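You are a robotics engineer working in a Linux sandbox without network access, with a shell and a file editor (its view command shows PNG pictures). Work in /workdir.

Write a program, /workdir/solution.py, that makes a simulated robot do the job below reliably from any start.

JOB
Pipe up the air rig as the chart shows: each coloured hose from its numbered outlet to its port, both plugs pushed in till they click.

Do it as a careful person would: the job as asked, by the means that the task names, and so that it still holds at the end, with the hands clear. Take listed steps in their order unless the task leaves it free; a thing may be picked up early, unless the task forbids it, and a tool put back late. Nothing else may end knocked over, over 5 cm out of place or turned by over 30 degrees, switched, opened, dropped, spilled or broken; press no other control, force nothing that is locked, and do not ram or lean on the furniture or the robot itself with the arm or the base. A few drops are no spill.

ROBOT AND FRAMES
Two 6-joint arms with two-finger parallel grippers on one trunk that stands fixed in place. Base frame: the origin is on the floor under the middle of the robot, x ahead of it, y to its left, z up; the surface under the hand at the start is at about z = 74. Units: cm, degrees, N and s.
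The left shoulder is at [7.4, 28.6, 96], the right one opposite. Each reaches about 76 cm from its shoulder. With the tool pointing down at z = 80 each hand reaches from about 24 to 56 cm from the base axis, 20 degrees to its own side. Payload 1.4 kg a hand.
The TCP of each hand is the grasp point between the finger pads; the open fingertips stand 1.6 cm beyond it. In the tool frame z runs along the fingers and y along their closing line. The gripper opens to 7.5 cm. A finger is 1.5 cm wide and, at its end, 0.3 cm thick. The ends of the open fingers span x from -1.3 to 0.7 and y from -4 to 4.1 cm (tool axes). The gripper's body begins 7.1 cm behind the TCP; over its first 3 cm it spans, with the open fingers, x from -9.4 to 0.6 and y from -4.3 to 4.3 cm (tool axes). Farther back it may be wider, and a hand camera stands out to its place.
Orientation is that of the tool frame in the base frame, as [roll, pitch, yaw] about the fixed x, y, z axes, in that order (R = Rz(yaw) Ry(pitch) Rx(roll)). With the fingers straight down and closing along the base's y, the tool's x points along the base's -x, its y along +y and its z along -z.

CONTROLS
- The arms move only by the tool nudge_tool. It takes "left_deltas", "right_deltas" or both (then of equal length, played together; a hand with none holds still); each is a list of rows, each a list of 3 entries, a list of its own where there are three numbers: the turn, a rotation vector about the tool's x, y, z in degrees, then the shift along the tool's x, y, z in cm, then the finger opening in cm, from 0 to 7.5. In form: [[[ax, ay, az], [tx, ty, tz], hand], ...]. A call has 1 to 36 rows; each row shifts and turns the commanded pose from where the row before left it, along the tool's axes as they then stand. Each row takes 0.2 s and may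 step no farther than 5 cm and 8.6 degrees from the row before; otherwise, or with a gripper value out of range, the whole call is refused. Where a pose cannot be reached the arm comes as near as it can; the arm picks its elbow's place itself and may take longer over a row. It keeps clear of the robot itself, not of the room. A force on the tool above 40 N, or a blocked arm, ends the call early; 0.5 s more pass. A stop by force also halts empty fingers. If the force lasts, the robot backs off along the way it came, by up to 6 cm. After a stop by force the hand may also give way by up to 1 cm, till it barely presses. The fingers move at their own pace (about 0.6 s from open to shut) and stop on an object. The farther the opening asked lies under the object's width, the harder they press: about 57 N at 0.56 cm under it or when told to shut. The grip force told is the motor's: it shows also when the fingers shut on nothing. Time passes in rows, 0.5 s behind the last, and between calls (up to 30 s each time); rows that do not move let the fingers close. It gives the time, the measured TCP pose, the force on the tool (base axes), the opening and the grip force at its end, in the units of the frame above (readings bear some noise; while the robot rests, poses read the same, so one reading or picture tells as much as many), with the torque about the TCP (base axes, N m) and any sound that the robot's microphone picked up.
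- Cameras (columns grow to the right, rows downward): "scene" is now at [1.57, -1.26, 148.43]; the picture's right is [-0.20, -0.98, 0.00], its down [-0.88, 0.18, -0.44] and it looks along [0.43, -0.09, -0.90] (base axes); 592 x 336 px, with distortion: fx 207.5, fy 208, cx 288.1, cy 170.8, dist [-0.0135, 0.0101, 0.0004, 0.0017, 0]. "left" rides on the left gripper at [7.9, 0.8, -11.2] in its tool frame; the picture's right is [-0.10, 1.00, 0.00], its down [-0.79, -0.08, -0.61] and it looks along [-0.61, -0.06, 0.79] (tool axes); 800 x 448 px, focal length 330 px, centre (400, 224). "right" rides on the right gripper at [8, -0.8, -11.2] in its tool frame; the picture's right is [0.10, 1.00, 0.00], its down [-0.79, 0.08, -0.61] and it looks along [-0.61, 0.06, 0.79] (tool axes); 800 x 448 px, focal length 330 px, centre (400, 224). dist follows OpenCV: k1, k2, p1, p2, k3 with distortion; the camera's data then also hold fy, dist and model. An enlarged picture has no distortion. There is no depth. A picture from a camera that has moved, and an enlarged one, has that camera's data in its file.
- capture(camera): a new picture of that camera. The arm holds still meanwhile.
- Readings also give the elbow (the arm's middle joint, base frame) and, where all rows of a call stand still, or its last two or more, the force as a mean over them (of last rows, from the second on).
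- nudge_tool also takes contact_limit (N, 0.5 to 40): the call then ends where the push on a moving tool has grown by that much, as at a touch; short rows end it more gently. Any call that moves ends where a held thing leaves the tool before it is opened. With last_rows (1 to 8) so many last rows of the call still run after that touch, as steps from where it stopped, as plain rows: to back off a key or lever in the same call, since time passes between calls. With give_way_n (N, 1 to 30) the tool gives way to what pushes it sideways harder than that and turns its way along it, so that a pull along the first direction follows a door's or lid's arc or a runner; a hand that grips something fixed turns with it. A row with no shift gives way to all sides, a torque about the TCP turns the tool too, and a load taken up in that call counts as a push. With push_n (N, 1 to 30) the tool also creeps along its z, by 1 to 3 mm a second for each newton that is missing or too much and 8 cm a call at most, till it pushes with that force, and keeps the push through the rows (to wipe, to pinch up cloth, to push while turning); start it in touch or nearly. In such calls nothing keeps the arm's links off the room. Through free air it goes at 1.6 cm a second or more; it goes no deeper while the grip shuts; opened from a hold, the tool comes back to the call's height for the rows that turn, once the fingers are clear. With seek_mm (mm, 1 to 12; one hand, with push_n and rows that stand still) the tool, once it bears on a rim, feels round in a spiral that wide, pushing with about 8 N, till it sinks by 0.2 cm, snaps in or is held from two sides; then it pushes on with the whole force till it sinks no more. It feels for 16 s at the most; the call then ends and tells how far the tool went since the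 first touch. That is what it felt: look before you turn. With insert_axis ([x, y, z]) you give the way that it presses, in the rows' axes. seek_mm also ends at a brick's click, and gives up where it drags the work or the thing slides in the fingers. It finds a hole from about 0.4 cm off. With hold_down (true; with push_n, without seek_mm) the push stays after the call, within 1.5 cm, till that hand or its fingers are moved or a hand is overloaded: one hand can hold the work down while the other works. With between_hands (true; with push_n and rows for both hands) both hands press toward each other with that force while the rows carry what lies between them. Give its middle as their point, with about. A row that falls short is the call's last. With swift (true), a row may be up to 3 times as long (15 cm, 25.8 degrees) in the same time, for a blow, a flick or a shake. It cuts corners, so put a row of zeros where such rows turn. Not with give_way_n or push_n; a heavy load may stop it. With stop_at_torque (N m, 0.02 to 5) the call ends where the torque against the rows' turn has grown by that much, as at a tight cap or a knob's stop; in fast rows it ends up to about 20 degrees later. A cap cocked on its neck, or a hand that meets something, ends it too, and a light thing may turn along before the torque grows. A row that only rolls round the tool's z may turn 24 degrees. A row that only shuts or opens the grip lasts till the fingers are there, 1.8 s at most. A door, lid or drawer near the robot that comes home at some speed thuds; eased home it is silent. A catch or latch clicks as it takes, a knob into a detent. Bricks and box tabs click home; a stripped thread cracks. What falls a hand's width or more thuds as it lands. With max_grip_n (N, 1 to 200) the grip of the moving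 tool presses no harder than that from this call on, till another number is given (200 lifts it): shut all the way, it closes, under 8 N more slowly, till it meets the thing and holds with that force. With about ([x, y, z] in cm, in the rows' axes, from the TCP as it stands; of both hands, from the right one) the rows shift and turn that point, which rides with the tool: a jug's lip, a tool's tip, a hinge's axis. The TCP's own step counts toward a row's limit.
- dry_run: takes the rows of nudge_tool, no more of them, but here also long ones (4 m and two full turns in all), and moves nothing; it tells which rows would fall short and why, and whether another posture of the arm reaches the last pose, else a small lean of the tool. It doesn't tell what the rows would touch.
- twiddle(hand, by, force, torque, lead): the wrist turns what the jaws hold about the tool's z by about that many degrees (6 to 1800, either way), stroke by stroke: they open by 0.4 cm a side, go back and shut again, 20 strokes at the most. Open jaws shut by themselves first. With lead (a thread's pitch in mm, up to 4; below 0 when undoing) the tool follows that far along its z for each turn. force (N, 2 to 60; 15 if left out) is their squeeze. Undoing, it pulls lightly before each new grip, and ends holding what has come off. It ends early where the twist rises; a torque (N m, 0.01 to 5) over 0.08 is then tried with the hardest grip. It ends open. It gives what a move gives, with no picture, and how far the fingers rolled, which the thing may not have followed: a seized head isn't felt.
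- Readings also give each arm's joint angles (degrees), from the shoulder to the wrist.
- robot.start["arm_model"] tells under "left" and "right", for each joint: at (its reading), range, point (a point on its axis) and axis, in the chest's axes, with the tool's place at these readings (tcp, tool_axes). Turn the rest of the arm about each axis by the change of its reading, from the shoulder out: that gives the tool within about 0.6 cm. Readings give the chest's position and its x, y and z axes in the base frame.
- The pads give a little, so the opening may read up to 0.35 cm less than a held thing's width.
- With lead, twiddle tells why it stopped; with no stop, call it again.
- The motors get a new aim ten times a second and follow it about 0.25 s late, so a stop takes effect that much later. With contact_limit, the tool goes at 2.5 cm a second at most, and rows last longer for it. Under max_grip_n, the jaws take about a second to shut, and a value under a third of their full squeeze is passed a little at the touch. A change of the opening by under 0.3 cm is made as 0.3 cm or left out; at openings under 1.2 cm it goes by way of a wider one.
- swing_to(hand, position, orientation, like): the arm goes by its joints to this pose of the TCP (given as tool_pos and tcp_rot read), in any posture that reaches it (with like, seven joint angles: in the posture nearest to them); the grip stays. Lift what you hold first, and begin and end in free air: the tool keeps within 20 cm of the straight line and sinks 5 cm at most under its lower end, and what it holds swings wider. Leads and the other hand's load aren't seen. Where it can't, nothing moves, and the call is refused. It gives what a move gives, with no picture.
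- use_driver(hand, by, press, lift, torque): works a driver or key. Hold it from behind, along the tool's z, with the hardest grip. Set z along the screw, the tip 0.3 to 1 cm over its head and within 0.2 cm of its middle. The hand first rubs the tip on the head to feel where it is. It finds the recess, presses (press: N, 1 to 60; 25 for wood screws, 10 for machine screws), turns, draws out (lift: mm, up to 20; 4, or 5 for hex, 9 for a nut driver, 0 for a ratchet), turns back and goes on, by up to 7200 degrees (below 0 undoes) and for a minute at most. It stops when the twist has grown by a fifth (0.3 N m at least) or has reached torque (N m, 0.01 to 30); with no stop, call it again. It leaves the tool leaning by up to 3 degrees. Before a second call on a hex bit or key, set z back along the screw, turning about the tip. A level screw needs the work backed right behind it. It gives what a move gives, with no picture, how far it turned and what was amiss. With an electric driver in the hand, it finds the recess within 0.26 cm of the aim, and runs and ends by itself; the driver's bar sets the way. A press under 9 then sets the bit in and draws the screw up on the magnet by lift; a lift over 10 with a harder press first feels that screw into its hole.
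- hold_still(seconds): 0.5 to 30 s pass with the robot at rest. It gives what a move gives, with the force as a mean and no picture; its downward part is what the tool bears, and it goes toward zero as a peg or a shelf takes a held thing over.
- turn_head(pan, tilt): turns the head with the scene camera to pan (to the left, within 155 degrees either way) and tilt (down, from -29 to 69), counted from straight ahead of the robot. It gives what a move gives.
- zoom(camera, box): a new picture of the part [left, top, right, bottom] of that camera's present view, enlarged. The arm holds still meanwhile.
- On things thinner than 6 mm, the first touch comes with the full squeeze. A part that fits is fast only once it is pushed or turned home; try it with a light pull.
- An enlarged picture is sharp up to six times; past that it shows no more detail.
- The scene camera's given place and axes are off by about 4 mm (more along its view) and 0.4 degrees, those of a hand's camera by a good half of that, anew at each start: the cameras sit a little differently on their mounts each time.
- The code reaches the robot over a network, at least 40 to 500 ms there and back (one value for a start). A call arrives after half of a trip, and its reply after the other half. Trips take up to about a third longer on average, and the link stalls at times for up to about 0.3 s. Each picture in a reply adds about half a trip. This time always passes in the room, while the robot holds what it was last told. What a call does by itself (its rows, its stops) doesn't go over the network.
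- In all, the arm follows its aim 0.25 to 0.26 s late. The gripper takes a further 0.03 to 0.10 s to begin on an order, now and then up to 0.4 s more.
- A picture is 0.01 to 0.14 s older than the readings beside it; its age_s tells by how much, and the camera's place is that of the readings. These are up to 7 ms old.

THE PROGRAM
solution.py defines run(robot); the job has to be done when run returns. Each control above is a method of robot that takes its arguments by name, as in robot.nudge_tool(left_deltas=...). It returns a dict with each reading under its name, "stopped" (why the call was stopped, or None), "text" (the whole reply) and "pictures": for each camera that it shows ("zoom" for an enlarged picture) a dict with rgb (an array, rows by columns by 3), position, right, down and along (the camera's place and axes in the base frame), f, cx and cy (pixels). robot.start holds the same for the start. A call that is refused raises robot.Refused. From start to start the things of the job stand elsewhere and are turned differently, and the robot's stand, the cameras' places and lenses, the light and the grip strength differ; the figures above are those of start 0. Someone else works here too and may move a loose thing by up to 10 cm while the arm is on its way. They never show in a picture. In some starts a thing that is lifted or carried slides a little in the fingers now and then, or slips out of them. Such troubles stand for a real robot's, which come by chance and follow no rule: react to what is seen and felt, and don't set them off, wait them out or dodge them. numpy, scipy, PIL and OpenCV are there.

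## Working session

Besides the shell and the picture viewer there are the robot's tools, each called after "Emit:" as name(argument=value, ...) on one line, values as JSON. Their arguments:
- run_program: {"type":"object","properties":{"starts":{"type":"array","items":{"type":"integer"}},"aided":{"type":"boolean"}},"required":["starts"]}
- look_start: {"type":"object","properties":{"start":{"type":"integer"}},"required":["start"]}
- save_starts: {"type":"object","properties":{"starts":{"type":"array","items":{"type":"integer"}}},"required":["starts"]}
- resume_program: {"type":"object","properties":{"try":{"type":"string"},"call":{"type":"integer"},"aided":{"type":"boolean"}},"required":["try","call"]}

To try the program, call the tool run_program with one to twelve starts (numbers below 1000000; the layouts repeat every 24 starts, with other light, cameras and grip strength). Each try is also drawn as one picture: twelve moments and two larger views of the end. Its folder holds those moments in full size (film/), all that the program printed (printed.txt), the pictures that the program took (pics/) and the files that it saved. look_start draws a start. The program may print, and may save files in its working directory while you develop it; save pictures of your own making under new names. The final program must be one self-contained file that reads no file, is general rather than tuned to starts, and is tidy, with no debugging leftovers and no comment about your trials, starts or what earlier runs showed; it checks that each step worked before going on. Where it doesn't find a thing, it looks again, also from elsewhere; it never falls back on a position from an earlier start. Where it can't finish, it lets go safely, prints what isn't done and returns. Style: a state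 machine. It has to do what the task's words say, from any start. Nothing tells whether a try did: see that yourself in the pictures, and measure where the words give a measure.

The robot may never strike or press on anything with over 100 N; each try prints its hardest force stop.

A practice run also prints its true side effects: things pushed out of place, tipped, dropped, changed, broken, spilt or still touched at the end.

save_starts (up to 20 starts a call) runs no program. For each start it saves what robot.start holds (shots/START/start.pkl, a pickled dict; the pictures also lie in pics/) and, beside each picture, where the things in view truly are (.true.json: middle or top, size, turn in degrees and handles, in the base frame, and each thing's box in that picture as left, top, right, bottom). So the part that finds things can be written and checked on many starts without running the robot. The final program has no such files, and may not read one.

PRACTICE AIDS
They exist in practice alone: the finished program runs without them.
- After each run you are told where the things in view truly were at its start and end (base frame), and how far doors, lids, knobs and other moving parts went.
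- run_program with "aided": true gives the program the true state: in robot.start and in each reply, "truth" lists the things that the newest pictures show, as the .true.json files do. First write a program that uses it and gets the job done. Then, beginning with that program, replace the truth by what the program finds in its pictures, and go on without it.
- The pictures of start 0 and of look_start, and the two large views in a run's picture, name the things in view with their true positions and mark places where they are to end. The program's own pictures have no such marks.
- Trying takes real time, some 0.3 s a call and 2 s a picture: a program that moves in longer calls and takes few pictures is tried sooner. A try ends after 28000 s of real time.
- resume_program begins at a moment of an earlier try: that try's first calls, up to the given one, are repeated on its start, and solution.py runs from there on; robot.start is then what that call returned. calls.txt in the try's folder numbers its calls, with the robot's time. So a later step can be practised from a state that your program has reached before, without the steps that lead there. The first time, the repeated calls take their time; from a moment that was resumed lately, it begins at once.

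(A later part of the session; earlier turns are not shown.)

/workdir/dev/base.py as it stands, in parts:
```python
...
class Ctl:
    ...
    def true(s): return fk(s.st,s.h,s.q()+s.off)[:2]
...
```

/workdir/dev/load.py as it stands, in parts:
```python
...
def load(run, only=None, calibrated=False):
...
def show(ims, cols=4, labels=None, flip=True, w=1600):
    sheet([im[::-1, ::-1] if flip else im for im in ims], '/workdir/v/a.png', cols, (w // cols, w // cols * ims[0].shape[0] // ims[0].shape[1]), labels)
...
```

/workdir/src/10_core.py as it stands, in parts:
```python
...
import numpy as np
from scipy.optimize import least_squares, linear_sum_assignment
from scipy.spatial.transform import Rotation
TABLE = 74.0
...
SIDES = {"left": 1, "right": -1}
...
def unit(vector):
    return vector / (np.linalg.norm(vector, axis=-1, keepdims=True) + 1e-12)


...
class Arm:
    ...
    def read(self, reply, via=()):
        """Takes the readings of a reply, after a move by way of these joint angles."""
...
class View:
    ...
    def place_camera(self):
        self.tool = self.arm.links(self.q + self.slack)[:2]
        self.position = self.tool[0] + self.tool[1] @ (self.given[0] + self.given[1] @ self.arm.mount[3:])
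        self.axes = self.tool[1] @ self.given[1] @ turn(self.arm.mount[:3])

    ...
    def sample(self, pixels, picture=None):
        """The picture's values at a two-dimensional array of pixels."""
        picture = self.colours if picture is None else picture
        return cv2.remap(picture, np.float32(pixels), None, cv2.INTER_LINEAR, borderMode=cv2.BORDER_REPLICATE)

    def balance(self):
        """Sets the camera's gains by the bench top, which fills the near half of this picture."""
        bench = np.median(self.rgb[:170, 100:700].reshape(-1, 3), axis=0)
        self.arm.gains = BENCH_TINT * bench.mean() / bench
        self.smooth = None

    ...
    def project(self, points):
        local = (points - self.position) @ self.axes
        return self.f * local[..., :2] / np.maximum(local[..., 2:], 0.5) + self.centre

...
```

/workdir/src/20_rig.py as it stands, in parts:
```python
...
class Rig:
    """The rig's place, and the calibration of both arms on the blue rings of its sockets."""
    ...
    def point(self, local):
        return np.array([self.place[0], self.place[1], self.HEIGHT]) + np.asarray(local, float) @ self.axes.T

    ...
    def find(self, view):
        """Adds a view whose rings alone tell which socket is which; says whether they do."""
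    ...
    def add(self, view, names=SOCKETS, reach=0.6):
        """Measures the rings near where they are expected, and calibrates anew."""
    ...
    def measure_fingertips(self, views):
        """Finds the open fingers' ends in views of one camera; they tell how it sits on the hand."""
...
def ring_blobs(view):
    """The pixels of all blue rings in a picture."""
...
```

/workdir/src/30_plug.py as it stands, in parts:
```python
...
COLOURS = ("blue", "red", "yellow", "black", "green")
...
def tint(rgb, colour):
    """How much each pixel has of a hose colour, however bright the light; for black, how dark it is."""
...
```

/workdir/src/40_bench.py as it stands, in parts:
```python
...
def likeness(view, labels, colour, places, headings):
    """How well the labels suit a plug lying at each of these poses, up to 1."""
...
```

View /workdir/v/a.png

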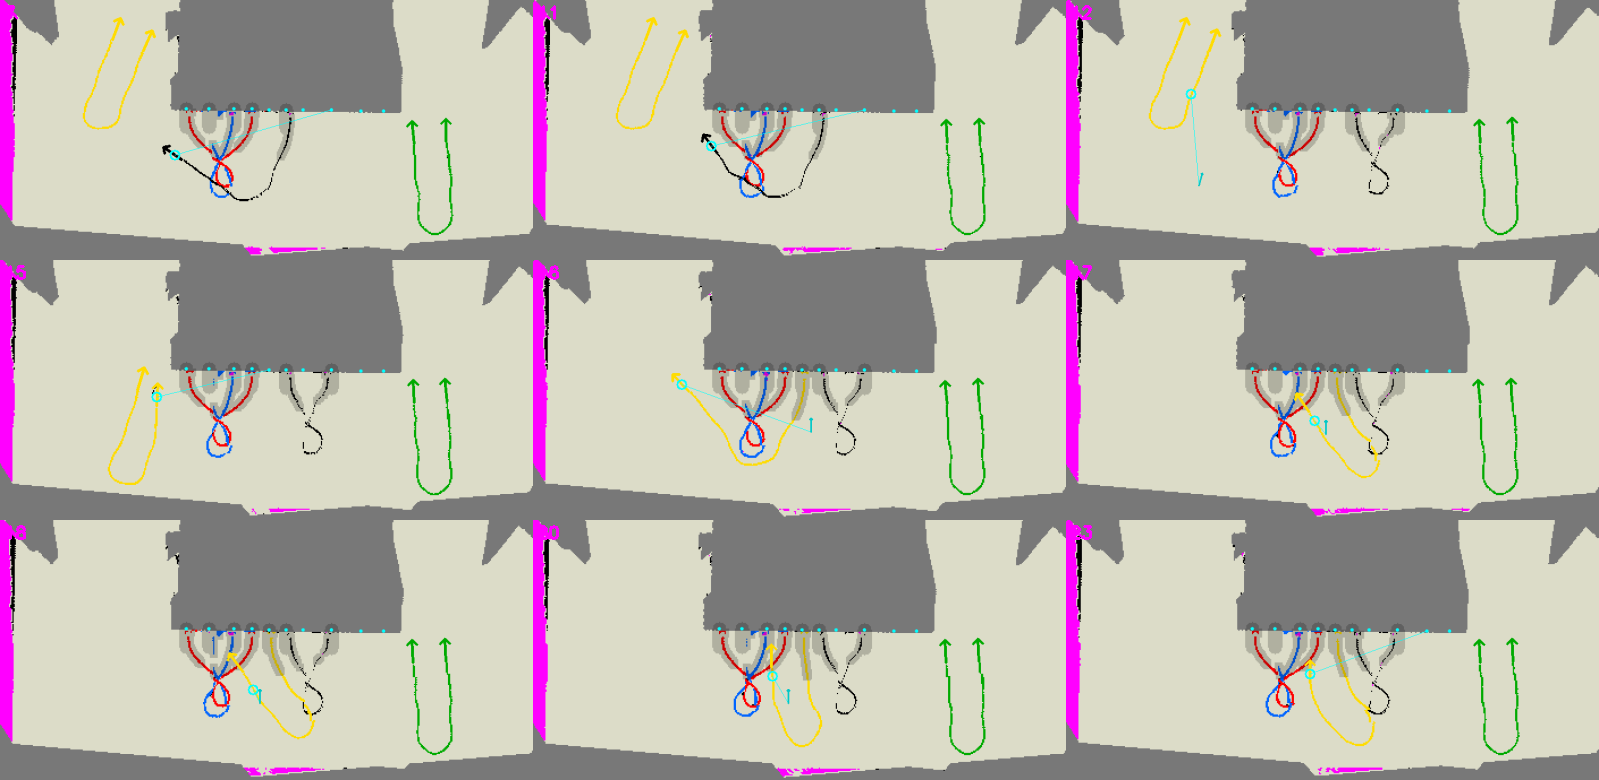

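```bash
cd /workdir && cat dev/load.py dev/sheet.py; python - <<'E'
import pickle,glob,numpy as np
np.set_printoptions(precision=1,suppress=True)
for run in ['016_start1','022_start2']:
    d=pickle.load(open(f'/workdir/runs/{run}/log.pkl','rb'))
    for i,l in enumerate(d['log'][:16]):
        s=l['side'];print(run,i,l['n'],s,l['box'],l['reply'][s+'_tool_pos'],l['reply'][s+'_tcp_rot'])
E
ls runs/016_start1/pics | head -30
```

```text
import glob, json, pickle, sys, numpy as np, cv2
np.set_printoptions(precision=2, suppress=True, linewidth=200)
exec(''.join(open(f).read() for f in sorted(glob.glob('/workdir/src/*.py'))))
from sheet import sheet
class Fake:
    def __init__(s, start): s.start = start
def load(run, only=None, calibrated=False):
    d = pickle.load(open(f'/workdir/runs/{run}/log.pkl', 'rb'))
    arms = {s: Arm(Fake(d['start']), s) for s in SIDES}; views = []
    files = sorted((f[:-4] for f in glob.glob(f'/workdir/runs/{run}/pics/*.png') if '/000_' not in f), key=lambda f: int(f.split('/')[-1].split('_')[0]))
    if len(files) != len(d['log']): print('!! pictures', len(files), 'log', len(d['log']))
    for i, (l, f) in enumerate(zip(d['log'], files)):
        if only is not None and not only(i, l): continue
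        pic = json.load(open(f + '.json'))
        pic['rgb'] = cv2.imread(f + '.png')[:, :, ::-1]
        a = arms[l['side']]; a.read(l['reply'])
        if calibrated: a.offset, a.mount, a.base, a.gains, a.q = l['offset'], l['mount'], l['base'], l['gains'], l['q']
        v = View(a, pic); v.log = l; v.i = i; views.append(v)
    return arms, views
def show(ims, cols=4, labels=None, flip=True, w=1600):
    sheet([im[::-1, ::-1] if flip else im for im in ims], '/workdir/v/a.png', cols, (w // cols, w // cols * ims[0].shape[0] // ims[0].shape[1]), labels)
def true_plugs(views):
    T = {}
    for v in views:
        for t in v.log['truth'] or []:
            if 'plug' in t['name']: T[t['name'], tuple(t['centre'])] = t
    return list(T.values())
def draw_plug(im, v, p, k=1):
    pts, ways, kind = p.outline(v)
    for u, c in zip(v.project(p.place + pts @ p.axes.T), kind):
        cv2.circle(im, tuple(np.int32(((u + 0.5) * k - 0.5) * 16)), 20, {1: (0, 255, 255), -1: (255, 0, 255), 0: (0, 255, 0)}[int(c)], -1, cv2.LINE_AA, 4)
    return im
def tplug(t):
    A = frame(t['yaw'] + 90); return Plug(t['name'].split()[0], np.array(t['centre']) - 0.6 * A[:, 0] + [0, 0, 0.05], A)
import sys, pickle, numpy as np, cv2
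def sheet(ims, out, cols=2, size=(800,448), labels=None):
    t=[]
    for i,im in enumerate(ims):
        im=cv2.resize(np.ascontiguousarray(im),size,interpolation=cv2.INTER_AREA if im.shape[1]>size[0] else cv2.INTER_CUBIC)
        if labels: cv2.putText(im,str(labels[i]),(4,18),0,0.55,(255,0,255),2)
        t.append(im)
    while len(t)%cols: t.append(np.zeros_like(t[0]))
    cv2.imwrite(out,np.vstack([np.hstack(t[i:i+cols]) for i in range(0,len(t),cols)])[:,:,::-1])
if __name__=='__main__':
    log=pickle.load(open(f'runs/{sys.argv[1]}/log.pkl','rb'))
    idx=[int(a) for a in sys.argv[3:]] or range(len(log))
    cols=int(sys.argv[2])
    ims=[log[i]['pic']['rgb'] if log[i]['cam']=='scene' else log[i]['pic']['rgb'][::-1,::-1] for i in idx]
    w=1600//cols
    sheet(ims,'v/a.png',cols,(w,w*448//800),[f"{i} {log[i]['tag']}" for i in idx])
016_start1 0 4 left None [42.22, 37.74, 94.06] [179.8, 10.6, 180.0]
016_start1 1 6 left None [41.64, 17.58, 93.9] [179.9, 14.7, 179.6]
016_start1 2 8 left None [26.66, 14.38, 93.75] [179.5, 4.2, -179.9]
016_start1 3 10 left None [39.73, -0.19, 89.01] [-179.7, 28.2, -179.9]
016_start1 4 12 left None [37.95, 20.15, 86.87] [-179.8, 29.9, 150.7]
016_start1 5 14 left None [37.51, -3.04, 87.01] [179.9, 24.7, -165.7]
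016_start1 6 16 left None [39.87, 8.15, 100.06] [179.9, 54.9, 172.2]
016_start1 7 19 right None [42.18, -37.7, 93.81] [-179.8, 10.2, -179.4]
016_start1 8 21 right None [41.92, -17.71, 93.95] [-179.6, 14.7, -179.2]
016_start1 9 23 right None [26.59, -13.98, 93.81] [-179.6, 4.3, -179.5]
016_start1 10 25 right None [39.91, 0.17, 88.84] [-180.0, 28.0, -179.6]
016_start1 11 27 right None [38.05, -20.52, 86.98] [179.7, 30.0, -151.1]
016_start1 12 29 right None [37.6, 3.07, 87.04] [-179.8, 24.8, 165.8]
016_start1 13 31 right None [39.95, -8.27, 100.14] [179.9, 55.2, -172.7]
022_start2 0 4 left None [41.8, 38.09, 93.79] [179.8, 9.6, 179.8]
022_start2 1 6 left None [41.74, 17.91, 93.82] [179.7, 14.5, 179.4]
022_start2 2 8 left None [26.87, 14.12, 93.83] [179.9, 4.7, 179.7]
022_start2 3 10 left None [39.68, 0.17, 88.73] [179.5, 27.4, 179.4]
022_start2 4 12 left None [36.92, 20.69, 87.15] [175.6, 30.6, 148.4]
022_start2 5 14 left None [36.96, -2.99, 87.44] [-178.9, 27.8, -165.8]
022_start2 6 16 left None [37.23, 10.31, 84.02] [177.4, 32.7, 179.1]
022_start2 7 19 right None [41.82, -38.0, 94.02] [179.8, 10.6, -179.7]
022_start2 8 21 right None [41.7, -17.77, 94.04] [179.3, 15.1, -179.2]
022_start2 9 23 right None [27.48, -14.01, 93.84] [-179.8, 5.2, -179.8]
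022_start2 10 25 right None [39.22, -0.1, 88.95] [-179.8, 26.7, -179.4]
022_start2 11 27 right None [37.67, -19.68, 86.96] [-177.9, 30.9, -146.8]
022_start2 12 29 right None [37.14, 3.91, 87.51] [178.5, 24.9, 167.7]
022_start2 13 31 right None [37.34, -9.33, 83.64] [-178.9, 30.1, -177.3]
022_start2 14 33 right None [36.22, -12.27, 94.26] [179.2, 2.1, -177.9]
022_start2 15 35 right None [25.98, -20.05, 93.92] [179.6, 0.7, -177.6]
000_left.json
000_left.png
000_right.json
000_right.png
000_scene.json
000_scene.png
005_left.json
005_left.png
007_left.json
007_left.png
010_left.json
010_left.png
012_left.json
012_left.png
014_left.json
014_left.png
017_left.json
017_left.png
019_left.json
019_left.png
023_right.json
023_right.png
025_right.json
025_right.png
028_right.json
028_right.png
030_right.json
030_right.png
032_right.json
032_right.png
```

```bash
cd /workdir/dev && cat > t_ch0.py <<'E'
from load import *
ims=[]
for s in (1,2,5):
    arms,views=load(f'016_start{s}',lambda i,l:i in (6,13))
    ims+=[v.rgb for v in views]
show(ims,2)
E
OMP_NUM_THREADS=1 python t_ch0.py
```

```text
(no output)
```

View /workdir/v/a.png

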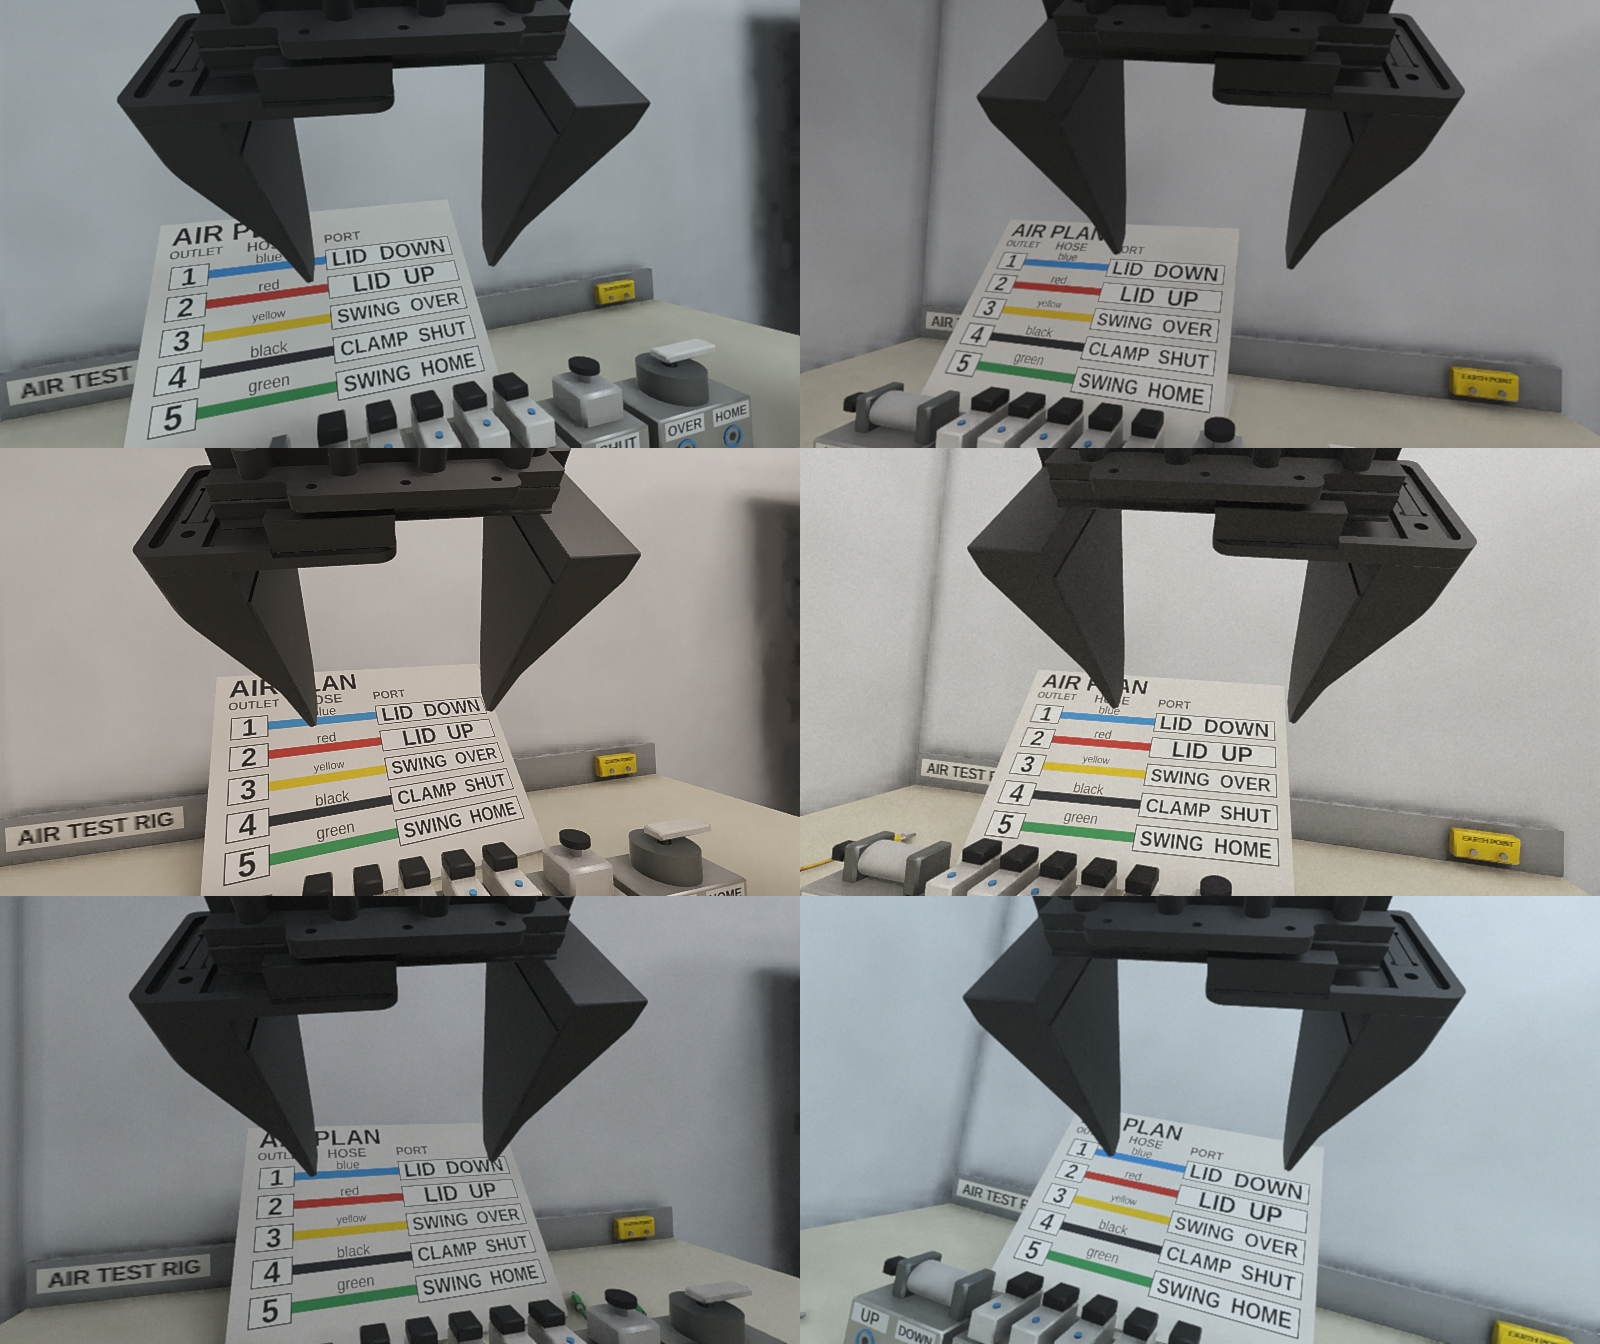

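```bash
cd /workdir && ls shots | head -30 | tr '\n' ' '; ls shots/5 shots/5/pics; python - <<'E'
import json,glob,numpy as np
for s in range(24):
    T={}
    for f in glob.glob(f'shots/{s}/**/*.true.json',recursive=True):
        j=json.load(open(f))
        for t in (j if isinstance(j,list) else j.get('things',j)):
            T[t['name'],tuple(t.get('centre') or t.get('top') or ())]=t
    P=sorted([(k[0].split()[0][:3],round(k[1][0]),round(k[1][1]),round(t.get('yaw',0))) for k,t in T.items() if 'plug' in k[0]])
    print(s,' '.join('%s(%d,%d)'%p[:3] for p in P), [ (k[0],k[1][:2]) for k in T if 'plug' not in k[0] and 'hose' not in k[0]][:1])
E
```

```text
0 1 10 11 12 13 14 15 16 17 18 19 2 20 21 22 23 3 4 5 6 7 8 9 shots/5:
pics
start.pkl

shots/5/pics:
000_left.json
000_left.png
000_left.true.json
000_right.json
000_right.png
000_right.true.json
000_scene.json
000_scene.png
000_scene.true.json
0 bla(45,-4) bla(45,3) blu(38,-4) blu(39,-11) gre(54,-46) gre(56,-39) red(41,-28) red(41,-21) yel(42,19) yel(43,12) []
1 bla(39,20) bla(40,14) blu(40,-1) blu(43,4) gre(40,-36) gre(41,-29) red(41,-13) red(43,-6) yel(51,37) []
2 bla(45,17) bla(45,24) blu(43,-2) blu(44,5) gre(44,-26) gre(45,-34) red(41,-15) red(43,-8) yel(64,33) yel(66,40) []
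3 bla(48,23) bla(50,30) blu(43,12) blu(44,4) gre(51,-16) gre(55,-22) red(49,-11) red(51,-4) yel(60,36) yel(60,43) []
4 bla(40,18) bla(44,24) blu(38,1) blu(40,6) gre(43,-29) gre(47,-23) red(40,-17) red(45,-11) yel(57,32) yel(61,38) []
5 bla(43,6) bla(46,13) blu(35,7) blu(38,0) gre(65,-29) gre(69,-23) red(40,-16) red(43,-22) yel(47,25) yel(49,32) []
6 bla(44,22) bla(45,17) blu(46,11) blu(46,18) gre(56,-33) gre(58,-26) red(43,-2) red(47,-8) yel(57,36) yel(61,41) []
7 bla(45,27) bla(48,20) blu(43,15) blu(44,7) gre(63,-16) gre(67,-11) red(45,1) red(46,-4) yel(51,43) yel(51,51) []
8 bla(47,23) bla(51,17) blu(50,-1) blu(51,6) gre(46,-34) gre(47,-27) red(36,3) red(38,-5) yel(64,41) yel(68,35) []
9 bla(44,10) bla(46,16) blu(47,-7) blu(50,0) gre(45,-37) gre(46,-30) red(47,-14) red(50,-20) yel(59,31) []
10 bla(41,16) bla(42,10) blu(46,0) blu(50,6) gre(52,-26) gre(56,-32) red(45,-14) red(49,-7) yel(50,21) []
11 bla(44,16) bla(44,23) blu(40,-1) blu(43,6) gre(65,-17) gre(66,-24) red(38,-9) red(41,-16) yel(46,40) yel(50,34) [('air chart', (71.6, 11.0))]
12 bla(51,19) bla(51,26) blu(39,2) blu(45,16) gre(60,-22) gre(60,-14) red(50,1) red(50,9) yel(65,44) yel(66,51) []
13 bla(44,23) bla(46,30) blu(48,10) blu(48,17) gre(54,-22) gre(56,-29) red(41,2) red(44,-5) yel(73,47) yel(74,40) []
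14 bla(44,24) bla(46,16) blu(42,-2) blu(44,5) gre(55,-30) gre(59,-24) red(39,-15) red(40,-8) yel(54,35) yel(57,42) []
15 bla(46,31) bla(47,24) blu(46,9) blu(46,16) gre(46,-9) gre(48,-16) red(48,-2) red(48,6) yel(70,35) yel(72,42) []
16 bla(48,32) bla(50,25) blu(46,8) blu(47,15) gre(57,-17) gre(58,-24) red(50,-7) red(50,0) yel(70,42) yel(74,48) []
17 bla(47,9) bla(47,16) blu(49,-5) blu(51,2) gre(67,-22) gre(69,-15) red(47,-8) red(47,-1) yel(52,40) yel(53,47) []
18 bla(43,6) bla(45,12) blu(40,-7) blu(41,0) gre(40,-28) gre(42,-35) red(39,-13) red(40,-20) yel(47,23) yel(50,30) [('air chart', (70.7, -8.7))]
19 bla(47,23) bla(51,29) blu(46,15) blu(48,9) gre(47,-26) gre(51,-20) red(47,1) red(48,-6) yel(56,39) yel(59,46) []
20 bla(37,20) bla(40,31) blu(40,9) blu(41,16) gre(44,-19) gre(46,-26) red(43,-10) red(45,-3) yel(40,44) yel(44,38) []
21 bla(40,23) bla(42,16) blu(42,-11) blu(45,-2) gre(39,-33) gre(42,-27) red(37,0) red(38,-6) yel(48,36) yel(51,30) []
22 bla(37,2) bla(40,8) blu(44,3) blu(45,-4) gre(68,-28) gre(69,-36) red(42,-14) red(43,-21) yel(44,32) yel(45,25) []
23 bla(40,16) bla(42,9) blu(46,-3) blu(46,4) gre(66,-27) gre(70,-32) red(40,-9) red(43,-15) yel(54,37) []
```

```bash
cd /workdir && cat dev/lay.py | head -30; python - <<'E'
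import json,glob,numpy as np
for s in range(24):
    T={}
    for f in glob.glob(f'shots/{s}/**/*.true.json',recursive=True):
        j=json.load(open(f))
        for t in (j if isinstance(j,list) else j.get('things',j)):
            T[t['name'],tuple(t.get('centre') or t.get('top') or ())]=t
    if s==5: print(list(T.values())[:3], set(k[0] for k in T))
E
python - <<'E'
import cv2,numpy as np
ims=[cv2.resize(cv2.imread(f'/workdir/shots/{s}/pics/000_scene.png'),(800,454)) for s in (5,7,11,17)]
cv2.imwrite('/workdir/v/a.png',np.vstack([np.hstack(ims[:2]),np.hstack(ims[2:])]))
E
```

```text
import json,glob,numpy as np,cv2,pickle
COL=dict(blue=(255,100,0),red=(0,0,255),yellow=(0,200,220),black=(0,0,0),green=(0,160,0))
def things(n):
    T={}
    for f in glob.glob(f'shots/{n}/pics/*.true.json'):
        for t in json.load(open(f))['things']: T[(t['name'],tuple(t['centre']))]=t
    return list(T.values())
if __name__=='__main__':
  tiles=[]
  for n in range(24):
    im=np.full((260,400,3),255,np.uint8); P=lambda p:(int(200-p[1]*3.5),int(300-p[0]*3.5))
    st=pickle.load(open(f'shots/{n}/start.pkl','rb'))
    for x in range(20,90,10): cv2.line(im,P((x,60)),P((x,-60)),(220,220,220))
    for y in range(-50,60,10): cv2.line(im,P((10,y)),P((90,y)),(220,220,220))
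    for t in things(n):
        c=COL.get(t['name'].split()[0],(150,0,150))
        if 'plug' in t['name']:
            a=np.radians(t['yaw']+90); d=np.array([np.cos(a),np.sin(a)])*2.5
            cv2.arrowedLine(im,P(t['centre'][:2]-d),P(t['centre'][:2]+d),c,2,tipLength=0.4)
        elif 'corners' in t: cv2.polylines(im,[np.array([P(p) for p in t['corners']])],True,c,1)
        else: cv2.circle(im,P(t['centre']),4,c,-1); cv2.putText(im,t['name'][:10],P(t['centre']),0,0.35,c)
    cv2.putText(im,str(n),(4,18),0,0.6,(0,0,0),2); cv2.rectangle(im,(0,0),(399,259),(0,0,0))
    tiles.append(im)
    print(n,st['chest position'],st['left_tool_pos'],st['right_tool_pos'],set(t['name'] for t in things(n) if 'hose' not in t['name']))
  cv2.imwrite('v/a.png',np.vstack([np.hstack(tiles[i:i+4]) for i in range(0,24,4)]))
[{'name': 'blue air hose', 'centre': [26.1, -0.4, 74.3], 'corners': [[33.2, 6.2, 74.6], [18.8, -0.6, 74.2], [20.3, -4.8, 74.2], [35.9, -0.4, 74.6]], 'top_z': 74.6, 'box': [205, 0, 340, 128]}, {'name': 'blue hose plug', 'centre': [35.4, 6.9, 74.6], 'size': [1.3, 1.3, 5.0], 'yaw': -70.0, 'tilt': 90, 'foot_top_z': [74.0, 75.3], 'box': [336, 100, 361, 143]}, {'name': 'blue hose plug', 'centre': [38.0, 0.4, 74.6], 'size': [1.3, 1.3, 5.0], 'yaw': -68.0, 'tilt': 90, 'foot_top_z': [74.0, 75.3], 'box': [283, 125, 311, 164]}] {'blue air hose', 'blue hose plug', 'green air hose', 'red air hose', 'yellow hose plug', 'green hose plug', 'yellow air hose', 'red hose plug', 'black hose plug', 'black air hose'}
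```

View /workdir/v/a.png

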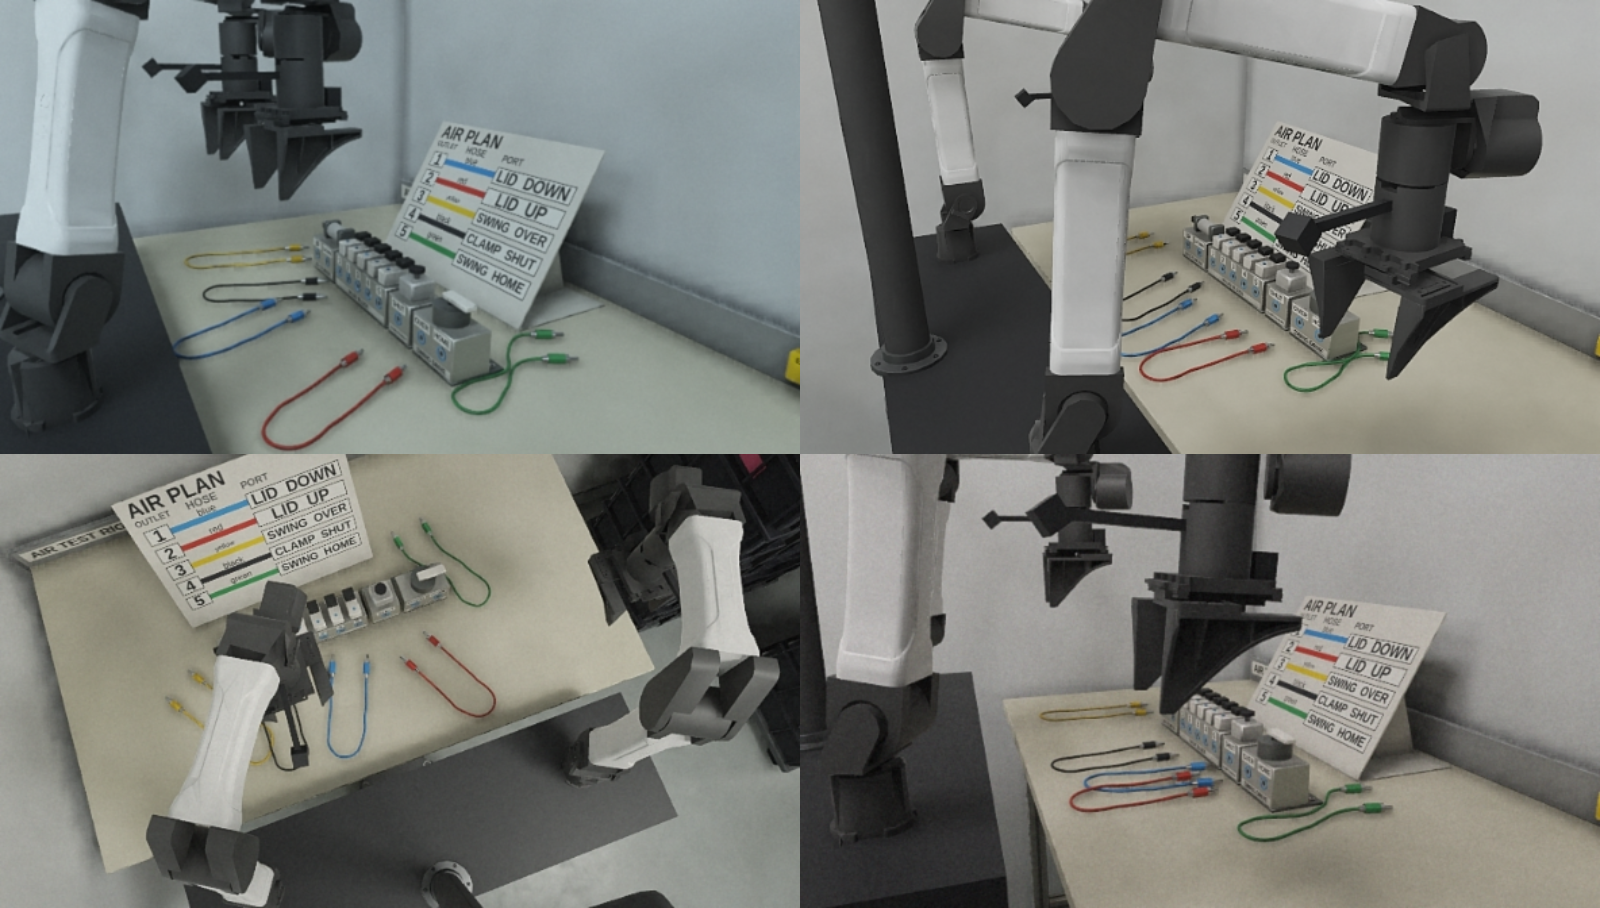

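```bash
cd /workdir && python - <<'E'
import json,glob
for s in (11,18):
    for f in glob.glob(f'shots/{s}/pics/*.true.json'):
        for t in json.load(open(f))['things']:
            if 'chart' in t['name']: print(s,t)
E
cd dev; cat > t_ch1.py <<'E'
from load import *
def setup(s):
    arms,views=load(f'016_start{s}')
    rig=Rig(arms)
    for side in SIDES:
        vs=[v for v in views if v.arm.side==side]
        vs[0].balance(); rig.measure_fingertips(vs[:4])
        first=next(v for v in sorted(vs[:4],key=lambda v:-len(ring_blobs(v))) if rig.find(v))
        for v in vs[:6]:
            if v is not first: rig.add(v,reach=1.5)
    for v in views: v.place_camera()
    return rig,views
if __name__=='__main__':
    out=[]
    for s in range(1,13):
        rig,views=setup(s)
        for v in (views[6],views[13]):
            v.smooth=None
            left,up=np.meshgrid(np.arange(32,-22,-.1),np.arange(30,0,-.1))
            pts=rig.point(np.dstack([17+up*np.sin(np.radians(22)),left,up*np.cos(np.radians(22))-3.55]))
            out.append(np.uint8(np.clip(v.sample(v.project(pts))*255,0,255)))
        print(s,rig.place)
    pickle.dump(out,open('/workdir/v/charts.pkl','wb'))
    show(out[:12],4,flip=False)
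E
OMP_NUM_THREADS=1 python t_ch1.py
```

```text
11 {'name': 'air chart', 'centre': [71.6, 11.0, 87.3], 'size': [42.0, 19.3, 26.5], 'yaw': -87.0, 'tilt': 0, 'foot_top_z': [74.0, 100.5], 'box': [82, -2, 276, 129]}
11 {'name': 'air chart', 'centre': [71.6, 11.0, 87.3], 'size': [42.0, 19.3, 26.5], 'yaw': -87.0, 'tilt': 0, 'foot_top_z': [74.0, 100.5], 'box': [604, 315, 800, 448]}
11 {'name': 'air chart', 'centre': [71.6, 11.0, 87.3], 'size': [42.0, 19.3, 26.5], 'yaw': -87.0, 'tilt': 0, 'foot_top_z': [74.0, 100.5], 'box': [317, 265, 496, 377]}
18 {'name': 'air chart', 'centre': [70.7, -8.7, 87.3], 'size': [42.0, 19.3, 26.5], 'yaw': -93.0, 'tilt': 0, 'foot_top_z': [74.0, 100.5], 'box': [355, 81, 520, 244]}
18 {'name': 'air chart', 'centre': [70.7, -8.7, 87.3], 'size': [42.0, 19.3, 26.5], 'yaw': -93.0, 'tilt': 0, 'foot_top_z': [74.0, 100.5], 'box': [292, 269, 478, 384]}
18 {'name': 'air chart', 'centre': [70.7, -8.7, 87.3], 'size': [42.0, 19.3, 26.5], 'yaw': -93.0, 'tilt': 0, 'foot_top_z': [74.0, 100.5], 'box': [123, 284, 413, 448]}
1 [47.    5.65  0.1 ]
2 [47.71  5.12 -0.6 ]
3 [53.7  10.49 -0.05]
4 [48.82  5.39 -0.5 ]
5 [47.8  -0.26 -0.6 ]
6 [52.8  10.02 -0.52]
7 [53.32 15.34 -0.03]
8 [52.5   5.58 -0.13]
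9 [53.38  0.23 -0.17]
10 [53.92  6.14  0.43]
11 [47.39  5.68 -0.04]
12 [52.59 15.65  0.06]
```

View /workdir/v/a.png

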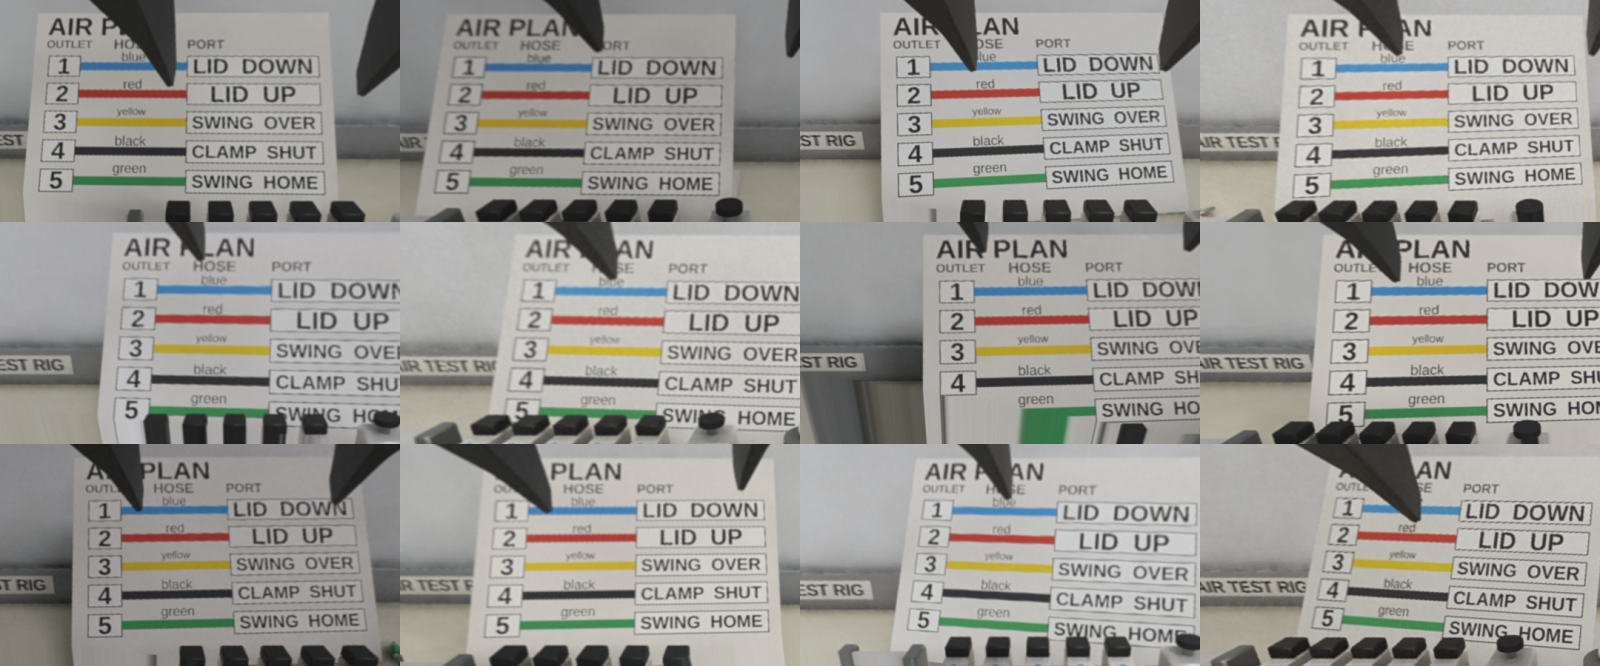

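```bash
cd /workdir && cat > src/25_chart.py <<'E'


# ---------------------------------------------------------------- the chart

OUTLETS = [name for name in Rig.SOCKETS if name.isdigit()]
PORTS = [name for name in Rig.SOCKETS if not name.isdigit()]
CHART_CELL = 0.1


def chart_patch(view, rig):
    """The picture of what stands behind the rig, leaning back like a chart, as seen from straight ahead."""
    left, up = np.meshgrid(np.arange(42, -36, -CHART_CELL), np.arange(30, 0, -CHART_CELL))
    return view.sample(view.project(rig.point(np.dstack([17 + 0.37 * up, left, 0.93 * up + TABLE - Rig.HEIGHT]))))


def chart_bars(patch):
    """The left and right end of each colour's bar, or None unless they all stand in one column."""
    bars = {}
    for colour in sorted(COLOURS, key=lambda colour: colour == "black"):
        strength = cv2.morphologyEx(tint(patch, colour), cv2.MORPH_TOPHAT, np.ones((21, 1)))
        mask = cv2.morphologyEx(np.uint8(strength > 0.35), cv2.MORPH_OPEN, np.ones((3, 25)))
        count, blobs, stats, middles = cv2.connectedComponentsWithStats(mask)
        fits = [k for k in range(1, count) if 90 < stats[k, cv2.CC_STAT_WIDTH] < 200 and stats[k, cv2.CC_STAT_HEIGHT] < 28
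                and all(abs(middles[k, 0] - ends[:, 0].mean()) < 40 and abs(middles[k, 1] - ends[:, 1].mean()) > 20
                        for ends in bars.values())]
        if not fits:
            return None
        rows, columns = np.nonzero(blobs == max(fits, key=lambda k: strength[blobs == k].sum()))
        ends = np.array([columns.min(), columns.max()])
        bars[colour] = np.c_[ends, np.polyval(np.polyfit(columns, rows, 1), ends)]
    return bars


def shape_of(ink):
    """The ink of a word, stretched to a fixed size; the product of two such shapes tells how alike they are."""
    left, top, width, height = cv2.boundingRect(np.uint8(ink > 0.5))
    shape = cv2.resize(np.float32(ink[top:top + height, left:left + width]), (48, 16), interpolation=cv2.INTER_AREA)
    shape = cv2.GaussianBlur(shape, (0, 0), 1.2)
    return unit((shape - shape.mean()).ravel())


def printed(word):
    canvas = np.zeros((80, 260), np.uint8)
    return shape_of(cv2.putText(canvas, word, (10, 60), cv2.FONT_HERSHEY_SIMPLEX, 2, 255, 7) / 255)


def last_word(patch, ends, start, stop):
    """The shape of the last word in line with a bar, between two shares of its length from its left end."""
    along, across = np.meshgrid(np.arange(start, stop, 0.004), np.arange(-0.12, 0.12, 0.004))
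    way = ends[1] - ends[0]
    pixels = ends[0] + along[..., None] * way + across[..., None] * [0, way[0]]
    grey = cv2.remap(patch.mean(axis=2), np.float32(pixels), None, cv2.INTER_CUBIC)
    dark, paper = np.percentile(grey, [2, 70])
    ink = np.clip((paper - grey) / (paper - dark + 1e-6), 0, 1)
    _, blobs, stats, _ = cv2.connectedComponentsWithStats(np.uint8(ink > 0.5))
    letters = np.isin(blobs, [k for k, (_, top, _, height, area) in enumerate(stats) if top > 0 and 18 < height < 44 and area > 80])
    columns = np.flatnonzero(letters.any(axis=0))
    if len(columns) == 0:
        return np.zeros(48 * 16)
    gaps = np.flatnonzero(np.diff(columns) > 11)
    letters[:, :columns[gaps[-1] + 1 if len(gaps) else 0]] = False
    return shape_of(ink * cv2.dilate(np.uint8(letters), np.ones((3, 3))))


def chart_likeness(view, rig):
    """For each colour, how much its row's two boxes look like each outlet's number and each port's name."""
    patch = chart_patch(view, rig)
    bars = chart_bars(patch)
    if bars is None:
        return None
    return np.array([[[last_word(patch, bars[colour], *span) @ printed(name.split()[-1]) for name in names]
                      for colour in COLOURS] for names, span in ((OUTLETS, (-0.26, -0.04)), (PORTS, (1.03, 2.24)))])


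def best_pairing(likeness):
    """The column for each row that suits best, and by how much that beats the next best pairing."""
    rows = range(len(likeness))
    best, second = sorted(itertools.permutations(rows), key=lambda columns: -likeness[rows, columns].sum())[:2]
    return best, likeness[rows, best].sum() - likeness[rows, second].sum()
E
cd dev; cat > t_ch2.py <<'E'
from t_ch1 import *
import os
if not os.path.exists('/workdir/v/chviews.pkl'):
    D=[]
    for s in range(1,13):
        rig,views=setup(s)
        for v in (views[6],views[13]):
            v.smooth=None; D.append((s,chart_patch(v,rig)))
    pickle.dump(D,open('/workdir/v/chviews.pkl','wb'))
D=pickle.load(open('/workdir/v/chviews.pkl','rb'))
import load
for s,p in D:
    load.chart_patch=lambda a,b:p
    L=load.chart_likeness(None,None)
    if L is None: print(s,'no bars'); continue
    (a,ma),(b,mb)=best_pairing(L[0]),best_pairing(L[1])
    print(s,a,'%.2f'%ma,L[0][range(5),a],b,'%.2f'%mb,L[1][range(5),b])
E
OMP_NUM_THREADS=1 python t_ch2.py
```

```text
1 (0, 1, 2, 3, 4) 0.15 [0.   0.84 0.67 0.58 0.9 ] (1, 0, 3, 2, 4) 0.36 [-0.15  0.9   0.88  0.92  0.89]
1 (3, 1, 2, 0, 4) 0.07 [0.4  0.8  0.7  0.49 0.83] (1, 0, 3, 2, 4) 1.31 [0.86 0.93 0.9  0.94 0.91]
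2 no bars
2 (3, 1, 2, 0, 4) 0.10 [0.4  0.84 0.73 0.43 0.89] (1, 0, 3, 2, 4) 1.25 [0.85 0.9  0.88 0.92 0.92]
3 (3, 1, 2, 0, 4) 0.21 [0.42 0.81 0.74 0.46 0.89] (1, 0, 3, 2, 4) 0.84 [0.83 0.92 0.87 0.91 0.25]
3 (0, 1, 2, 3, 4) 0.03 [0.38 0.81 0.68 0.5  0.  ] (1, 0, 3, 2, 4) 1.00 [0.84 0.93 0.89 0.93 0.55]
4 no bars
4 (4, 1, 2, 3, 0) 0.02 [0.1  0.88 0.71 0.66 0.  ] (1, 0, 3, 2, 4) 1.34 [0.87 0.93 0.91 0.93 0.93]
5 (3, 1, 2, 0, 4) 0.06 [0.3  0.87 0.79 0.42 0.85] (1, 0, 3, 2, 4) 0.46 [-0.06  0.81  0.86  0.88  0.89]
5 (3, 1, 2, 0, 4) 0.02 [0.42 0.86 0.71 0.43 0.88] (1, 0, 3, 2, 4) 1.31 [0.85 0.92 0.88 0.92 0.89]
6 (0, 1, 2, 3, 4) 0.05 [0.37 0.78 0.68 0.58 0.85] (1, 0, 3, 2, 4) 0.37 [0.57 0.95 0.43 0.38 0.26]
6 no bars
7 (3, 1, 2, 0, 4) 0.10 [0.39 0.77 0.65 0.48 0.85] (1, 0, 3, 2, 4) 0.32 [ 0.31  0.93  0.88  0.9  -0.12]
7 (0, 1, 2, 3, 4) 0.10 [0.42 0.7  0.6  0.39 0.68] (1, 0, 3, 2, 4) 0.85 [0.82 0.92 0.89 0.9  0.13]
8 (3, 1, 2, 0, 4) 0.08 [0.34 0.85 0.73 0.43 0.  ] (1, 0, 3, 2, 4) 0.26 [-0.11  0.84  0.83  0.82  0.25]
8 (0, 1, 2, 3, 4) 0.00 [0.   0.85 0.74 0.58 0.  ] (1, 0, 3, 2, 4) 0.64 [0.06 0.86 0.87 0.91 0.88]
9 (3, 1, 2, 0, 4) 0.16 [0.36 0.85 0.77 0.41 0.74] (1, 0, 3, 2, 4) 1.24 [0.83 0.76 0.81 0.76 0.84]
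9 (0, 1, 2, 3, 4) 0.03 [0.1  0.86 0.76 0.69 0.85] (1, 0, 3, 2, 4) 1.32 [0.88 0.9  0.91 0.94 0.91]
10 (0, 1, 2, 3, 4) 0.00 [0.07 0.86 0.72 0.68 0.88] (1, 0, 3, 2, 4) 0.37 [0.29 0.88 0.9  0.92 0.09]
10 (0, 1, 2, 3, 4) 0.02 [0.31 0.83 0.71 0.58 0.  ] (1, 0, 3, 2, 4) 0.56 [0.85 0.91 0.92 0.94 0.08]
11 (3, 1, 2, 0, 4) 0.03 [0.33 0.86 0.74 0.4  0.11] (1, 0, 3, 2, 4) 0.59 [0.86 0.88 0.89 0.93 0.07]
11 (0, 1, 2, 3, 4) 0.01 [0.23 0.85 0.73 0.57 0.84] (1, 0, 3, 2, 4) 1.30 [0.88 0.93 0.9  0.94 0.88]
12 (3, 1, 2, 0, 4) 0.11 [0.42 0.82 0.69 0.48 0.84] (1, 0, 3, 2, 4) 1.25 [0.81 0.92 0.88 0.91 0.85]
12 (0, 1, 2, 3, 4) 0.10 [0.45 0.73 0.61 0.39 0.72] (1, 0, 3, 2, 4) 0.85 [0.66 0.9  0.89 0.88 0.65]
```

```bash
cd /workdir && python - <<'E'
import re
s=open('src/25_chart.py').read()
a=s.index('def last_word'); 
s=s[:a]+'''def last_word(patch, ends):
    """The shape of the last word in the box to the right of a bar."""
    along, across = np.meshgrid(np.arange(1.03, 2.24, 0.004), np.arange(-0.12, 0.12, 0.004))
    way = ends[1] - ends[0]
    pixels = ends[0] + along[..., None] * way + across[..., None] * [0, way[0]]
    grey = cv2.remap(patch.mean(axis=2), np.float32(pixels), None, cv2.INTER_CUBIC)
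    dark, paper = np.percentile(grey, [2, 70])
    ink = np.clip((paper - grey) / (paper - dark + 1e-6), 0, 1)
    _, blobs, stats, _ = cv2.connectedComponentsWithStats(np.uint8(ink > 0.5))
    letters = np.isin(blobs, [k for k, (_, top, _, height, area) in enumerate(stats)
                              if top > 0 and 18 < height < 44 and area > 80])
    columns = np.flatnonzero(letters.any(axis=0))
    if len(columns) == 0:
        return np.zeros(48 * 16)
    gaps = np.flatnonzero(np.diff(columns) > 11)
    letters[:, :columns[gaps[-1] + 1 if len(gaps) else 0]] = False
    return shape_of(ink * cv2.dilate(np.uint8(letters), np.ones((3, 3))))


def chart_in(view, rig):
    """The outlet and the port of each colour, or None unless the view shows them plainly.
    The chart has a row for each outlet, in the order of their numbers."""
    patch = chart_patch(view, rig)
    bars = chart_bars(patch)
    if bars is None:
        return None
    colours = sorted(bars, key=lambda colour: bars[colour][:, 1].mean())
    words = np.array([printed(name.split()[-1]) for name in PORTS])
    likeness = np.array([words @ last_word(patch, bars[colour]) for colour in colours])
    rows, columns = linear_sum_assignment(-likeness)
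    if np.sum(likeness[rows, columns] > 0.7) < len(rows) - 1:
        return None
    return {colour: (outlet, PORTS[column]) for colour, outlet, column in zip(colours, OUTLETS, columns)}
'''
open('src/25_chart.py','w').write(s)
s=open('src/10_core.py').read()
s=s.replace("from scipy.optimize import least_squares, linear_sum_assignment","from scipy.optimize import linear_sum_assignment")
open('src/10_core.py','w').write(s)
E
cd dev; cat > t_ch2.py <<'E'
import load,pickle
D=pickle.load(open('/workdir/v/chviews.pkl','rb'))
for s,p in D:
    load.chart_patch=lambda a,b:p
    c=load.chart_in(None,None); print(s,c and ' '.join(k[:3]+v[0]+v[1].split()[-1] for k,v in c.items()),end=' | ')
E
OMP_NUM_THREADS=1 python t_ch2.py; cd ..; python - <<'E'
import pickle
d=pickle.load(open('/workdir/runs/022_start2/log.pkl','rb'))
print(d['start']['arm_model']['left']['range']); print(d['start']['arm_model']['left']['point']); print(d['start']['text'][:1500])
E
```

```text
1 blu1DOWN red2UP yel3OVER bla4SHUT gre5HOME | 1 blu1DOWN red2UP yel3OVER bla4SHUT gre5HOME | 2 None | 2 blu1DOWN red2UP yel3OVER bla4SHUT gre5HOME | 3 blu1DOWN red2UP yel3OVER bla4SHUT gre5HOME | 3 blu1DOWN red2UP yel3OVER bla4SHUT gre5HOME | 4 None | 4 blu1DOWN red2UP yel3OVER bla4SHUT gre5HOME | 5 blu1DOWN red2UP yel3OVER bla4SHUT gre5HOME | 5 blu1DOWN red2UP yel3OVER bla4SHUT gre5HOME | 6 None | 6 None | 7 None | 7 blu1DOWN red2UP yel3OVER bla4SHUT gre5HOME | 8 None | 8 blu1DOWN red2UP yel3OVER bla4SHUT gre5HOME | 9 blu1DOWN red2UP yel3OVER bla4SHUT gre5HOME | 9 blu1DOWN red2UP yel3OVER bla4SHUT gre5HOME | 10 None | 10 blu1DOWN red2UP yel3OVER bla4SHUT gre5HOME | 11 blu1DOWN red2UP yel3OVER bla4SHUT gre5HOME | 11 blu1DOWN red2UP yel3OVER bla4SHUT gre5HOME | 12 blu1DOWN red2UP yel3OVER bla4SHUT gre5HOME | 12 None |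 [[-148.0, 173.0], [-88.0, 118.0], [0.0, 0.0], [2.0, 175.0], [-88.0, 88.0], [2.0, 178.0], [-118.0, 118.0]]
[[6.0, 30.0, -4.09], [7.61, 31.19, 0.0], [7.61, 31.19, 0.0], [9.51, 32.6, 26.29], [29.73, 47.61, 27.62], [32.9, 49.97, 20.22], [29.72, 47.64, 16.69]]
t: 0.0
left_tool_pos: [25.26, 47.69, 99.61]
left_tcp_rot: [179.7, -0.2, -179.6]
left_wrist_force: [-0.4, 0.0, 0.0]
left_torque: [-0.01, -0.04, 0.03]
left_width: 7.5
left_grip_force: 0.1
left_joint angles: [-36.6, 5.1, 0.0, 95.6, 79.2, 90.4, -36.2]
left_elbow: [9.51, 32.61, 122.31]
right_tool_pos: [26.3, -7.45, 99.92]
right_tcp_rot: [179.9, 0.5, -179.5]
right_wrist_force: [-0.4, -0.6, 0.1]
right_torque: [0.0, -0.01, 0.0]
right_width: 7.5
right_grip_force: 0.2
right_joint angles: [42.5, 13.5, 0.0, 84.9, 81.1, 90.2, 42.0]
right_elbow: [11.99, -24.49, 121.7]
chest position: [-0.01, -0.02, 96.02]
chest axes: [[1.0, 0.0, 0.0], [0.0, 1.0, 0.0], [0.0, 0.0, 1.0]]
```

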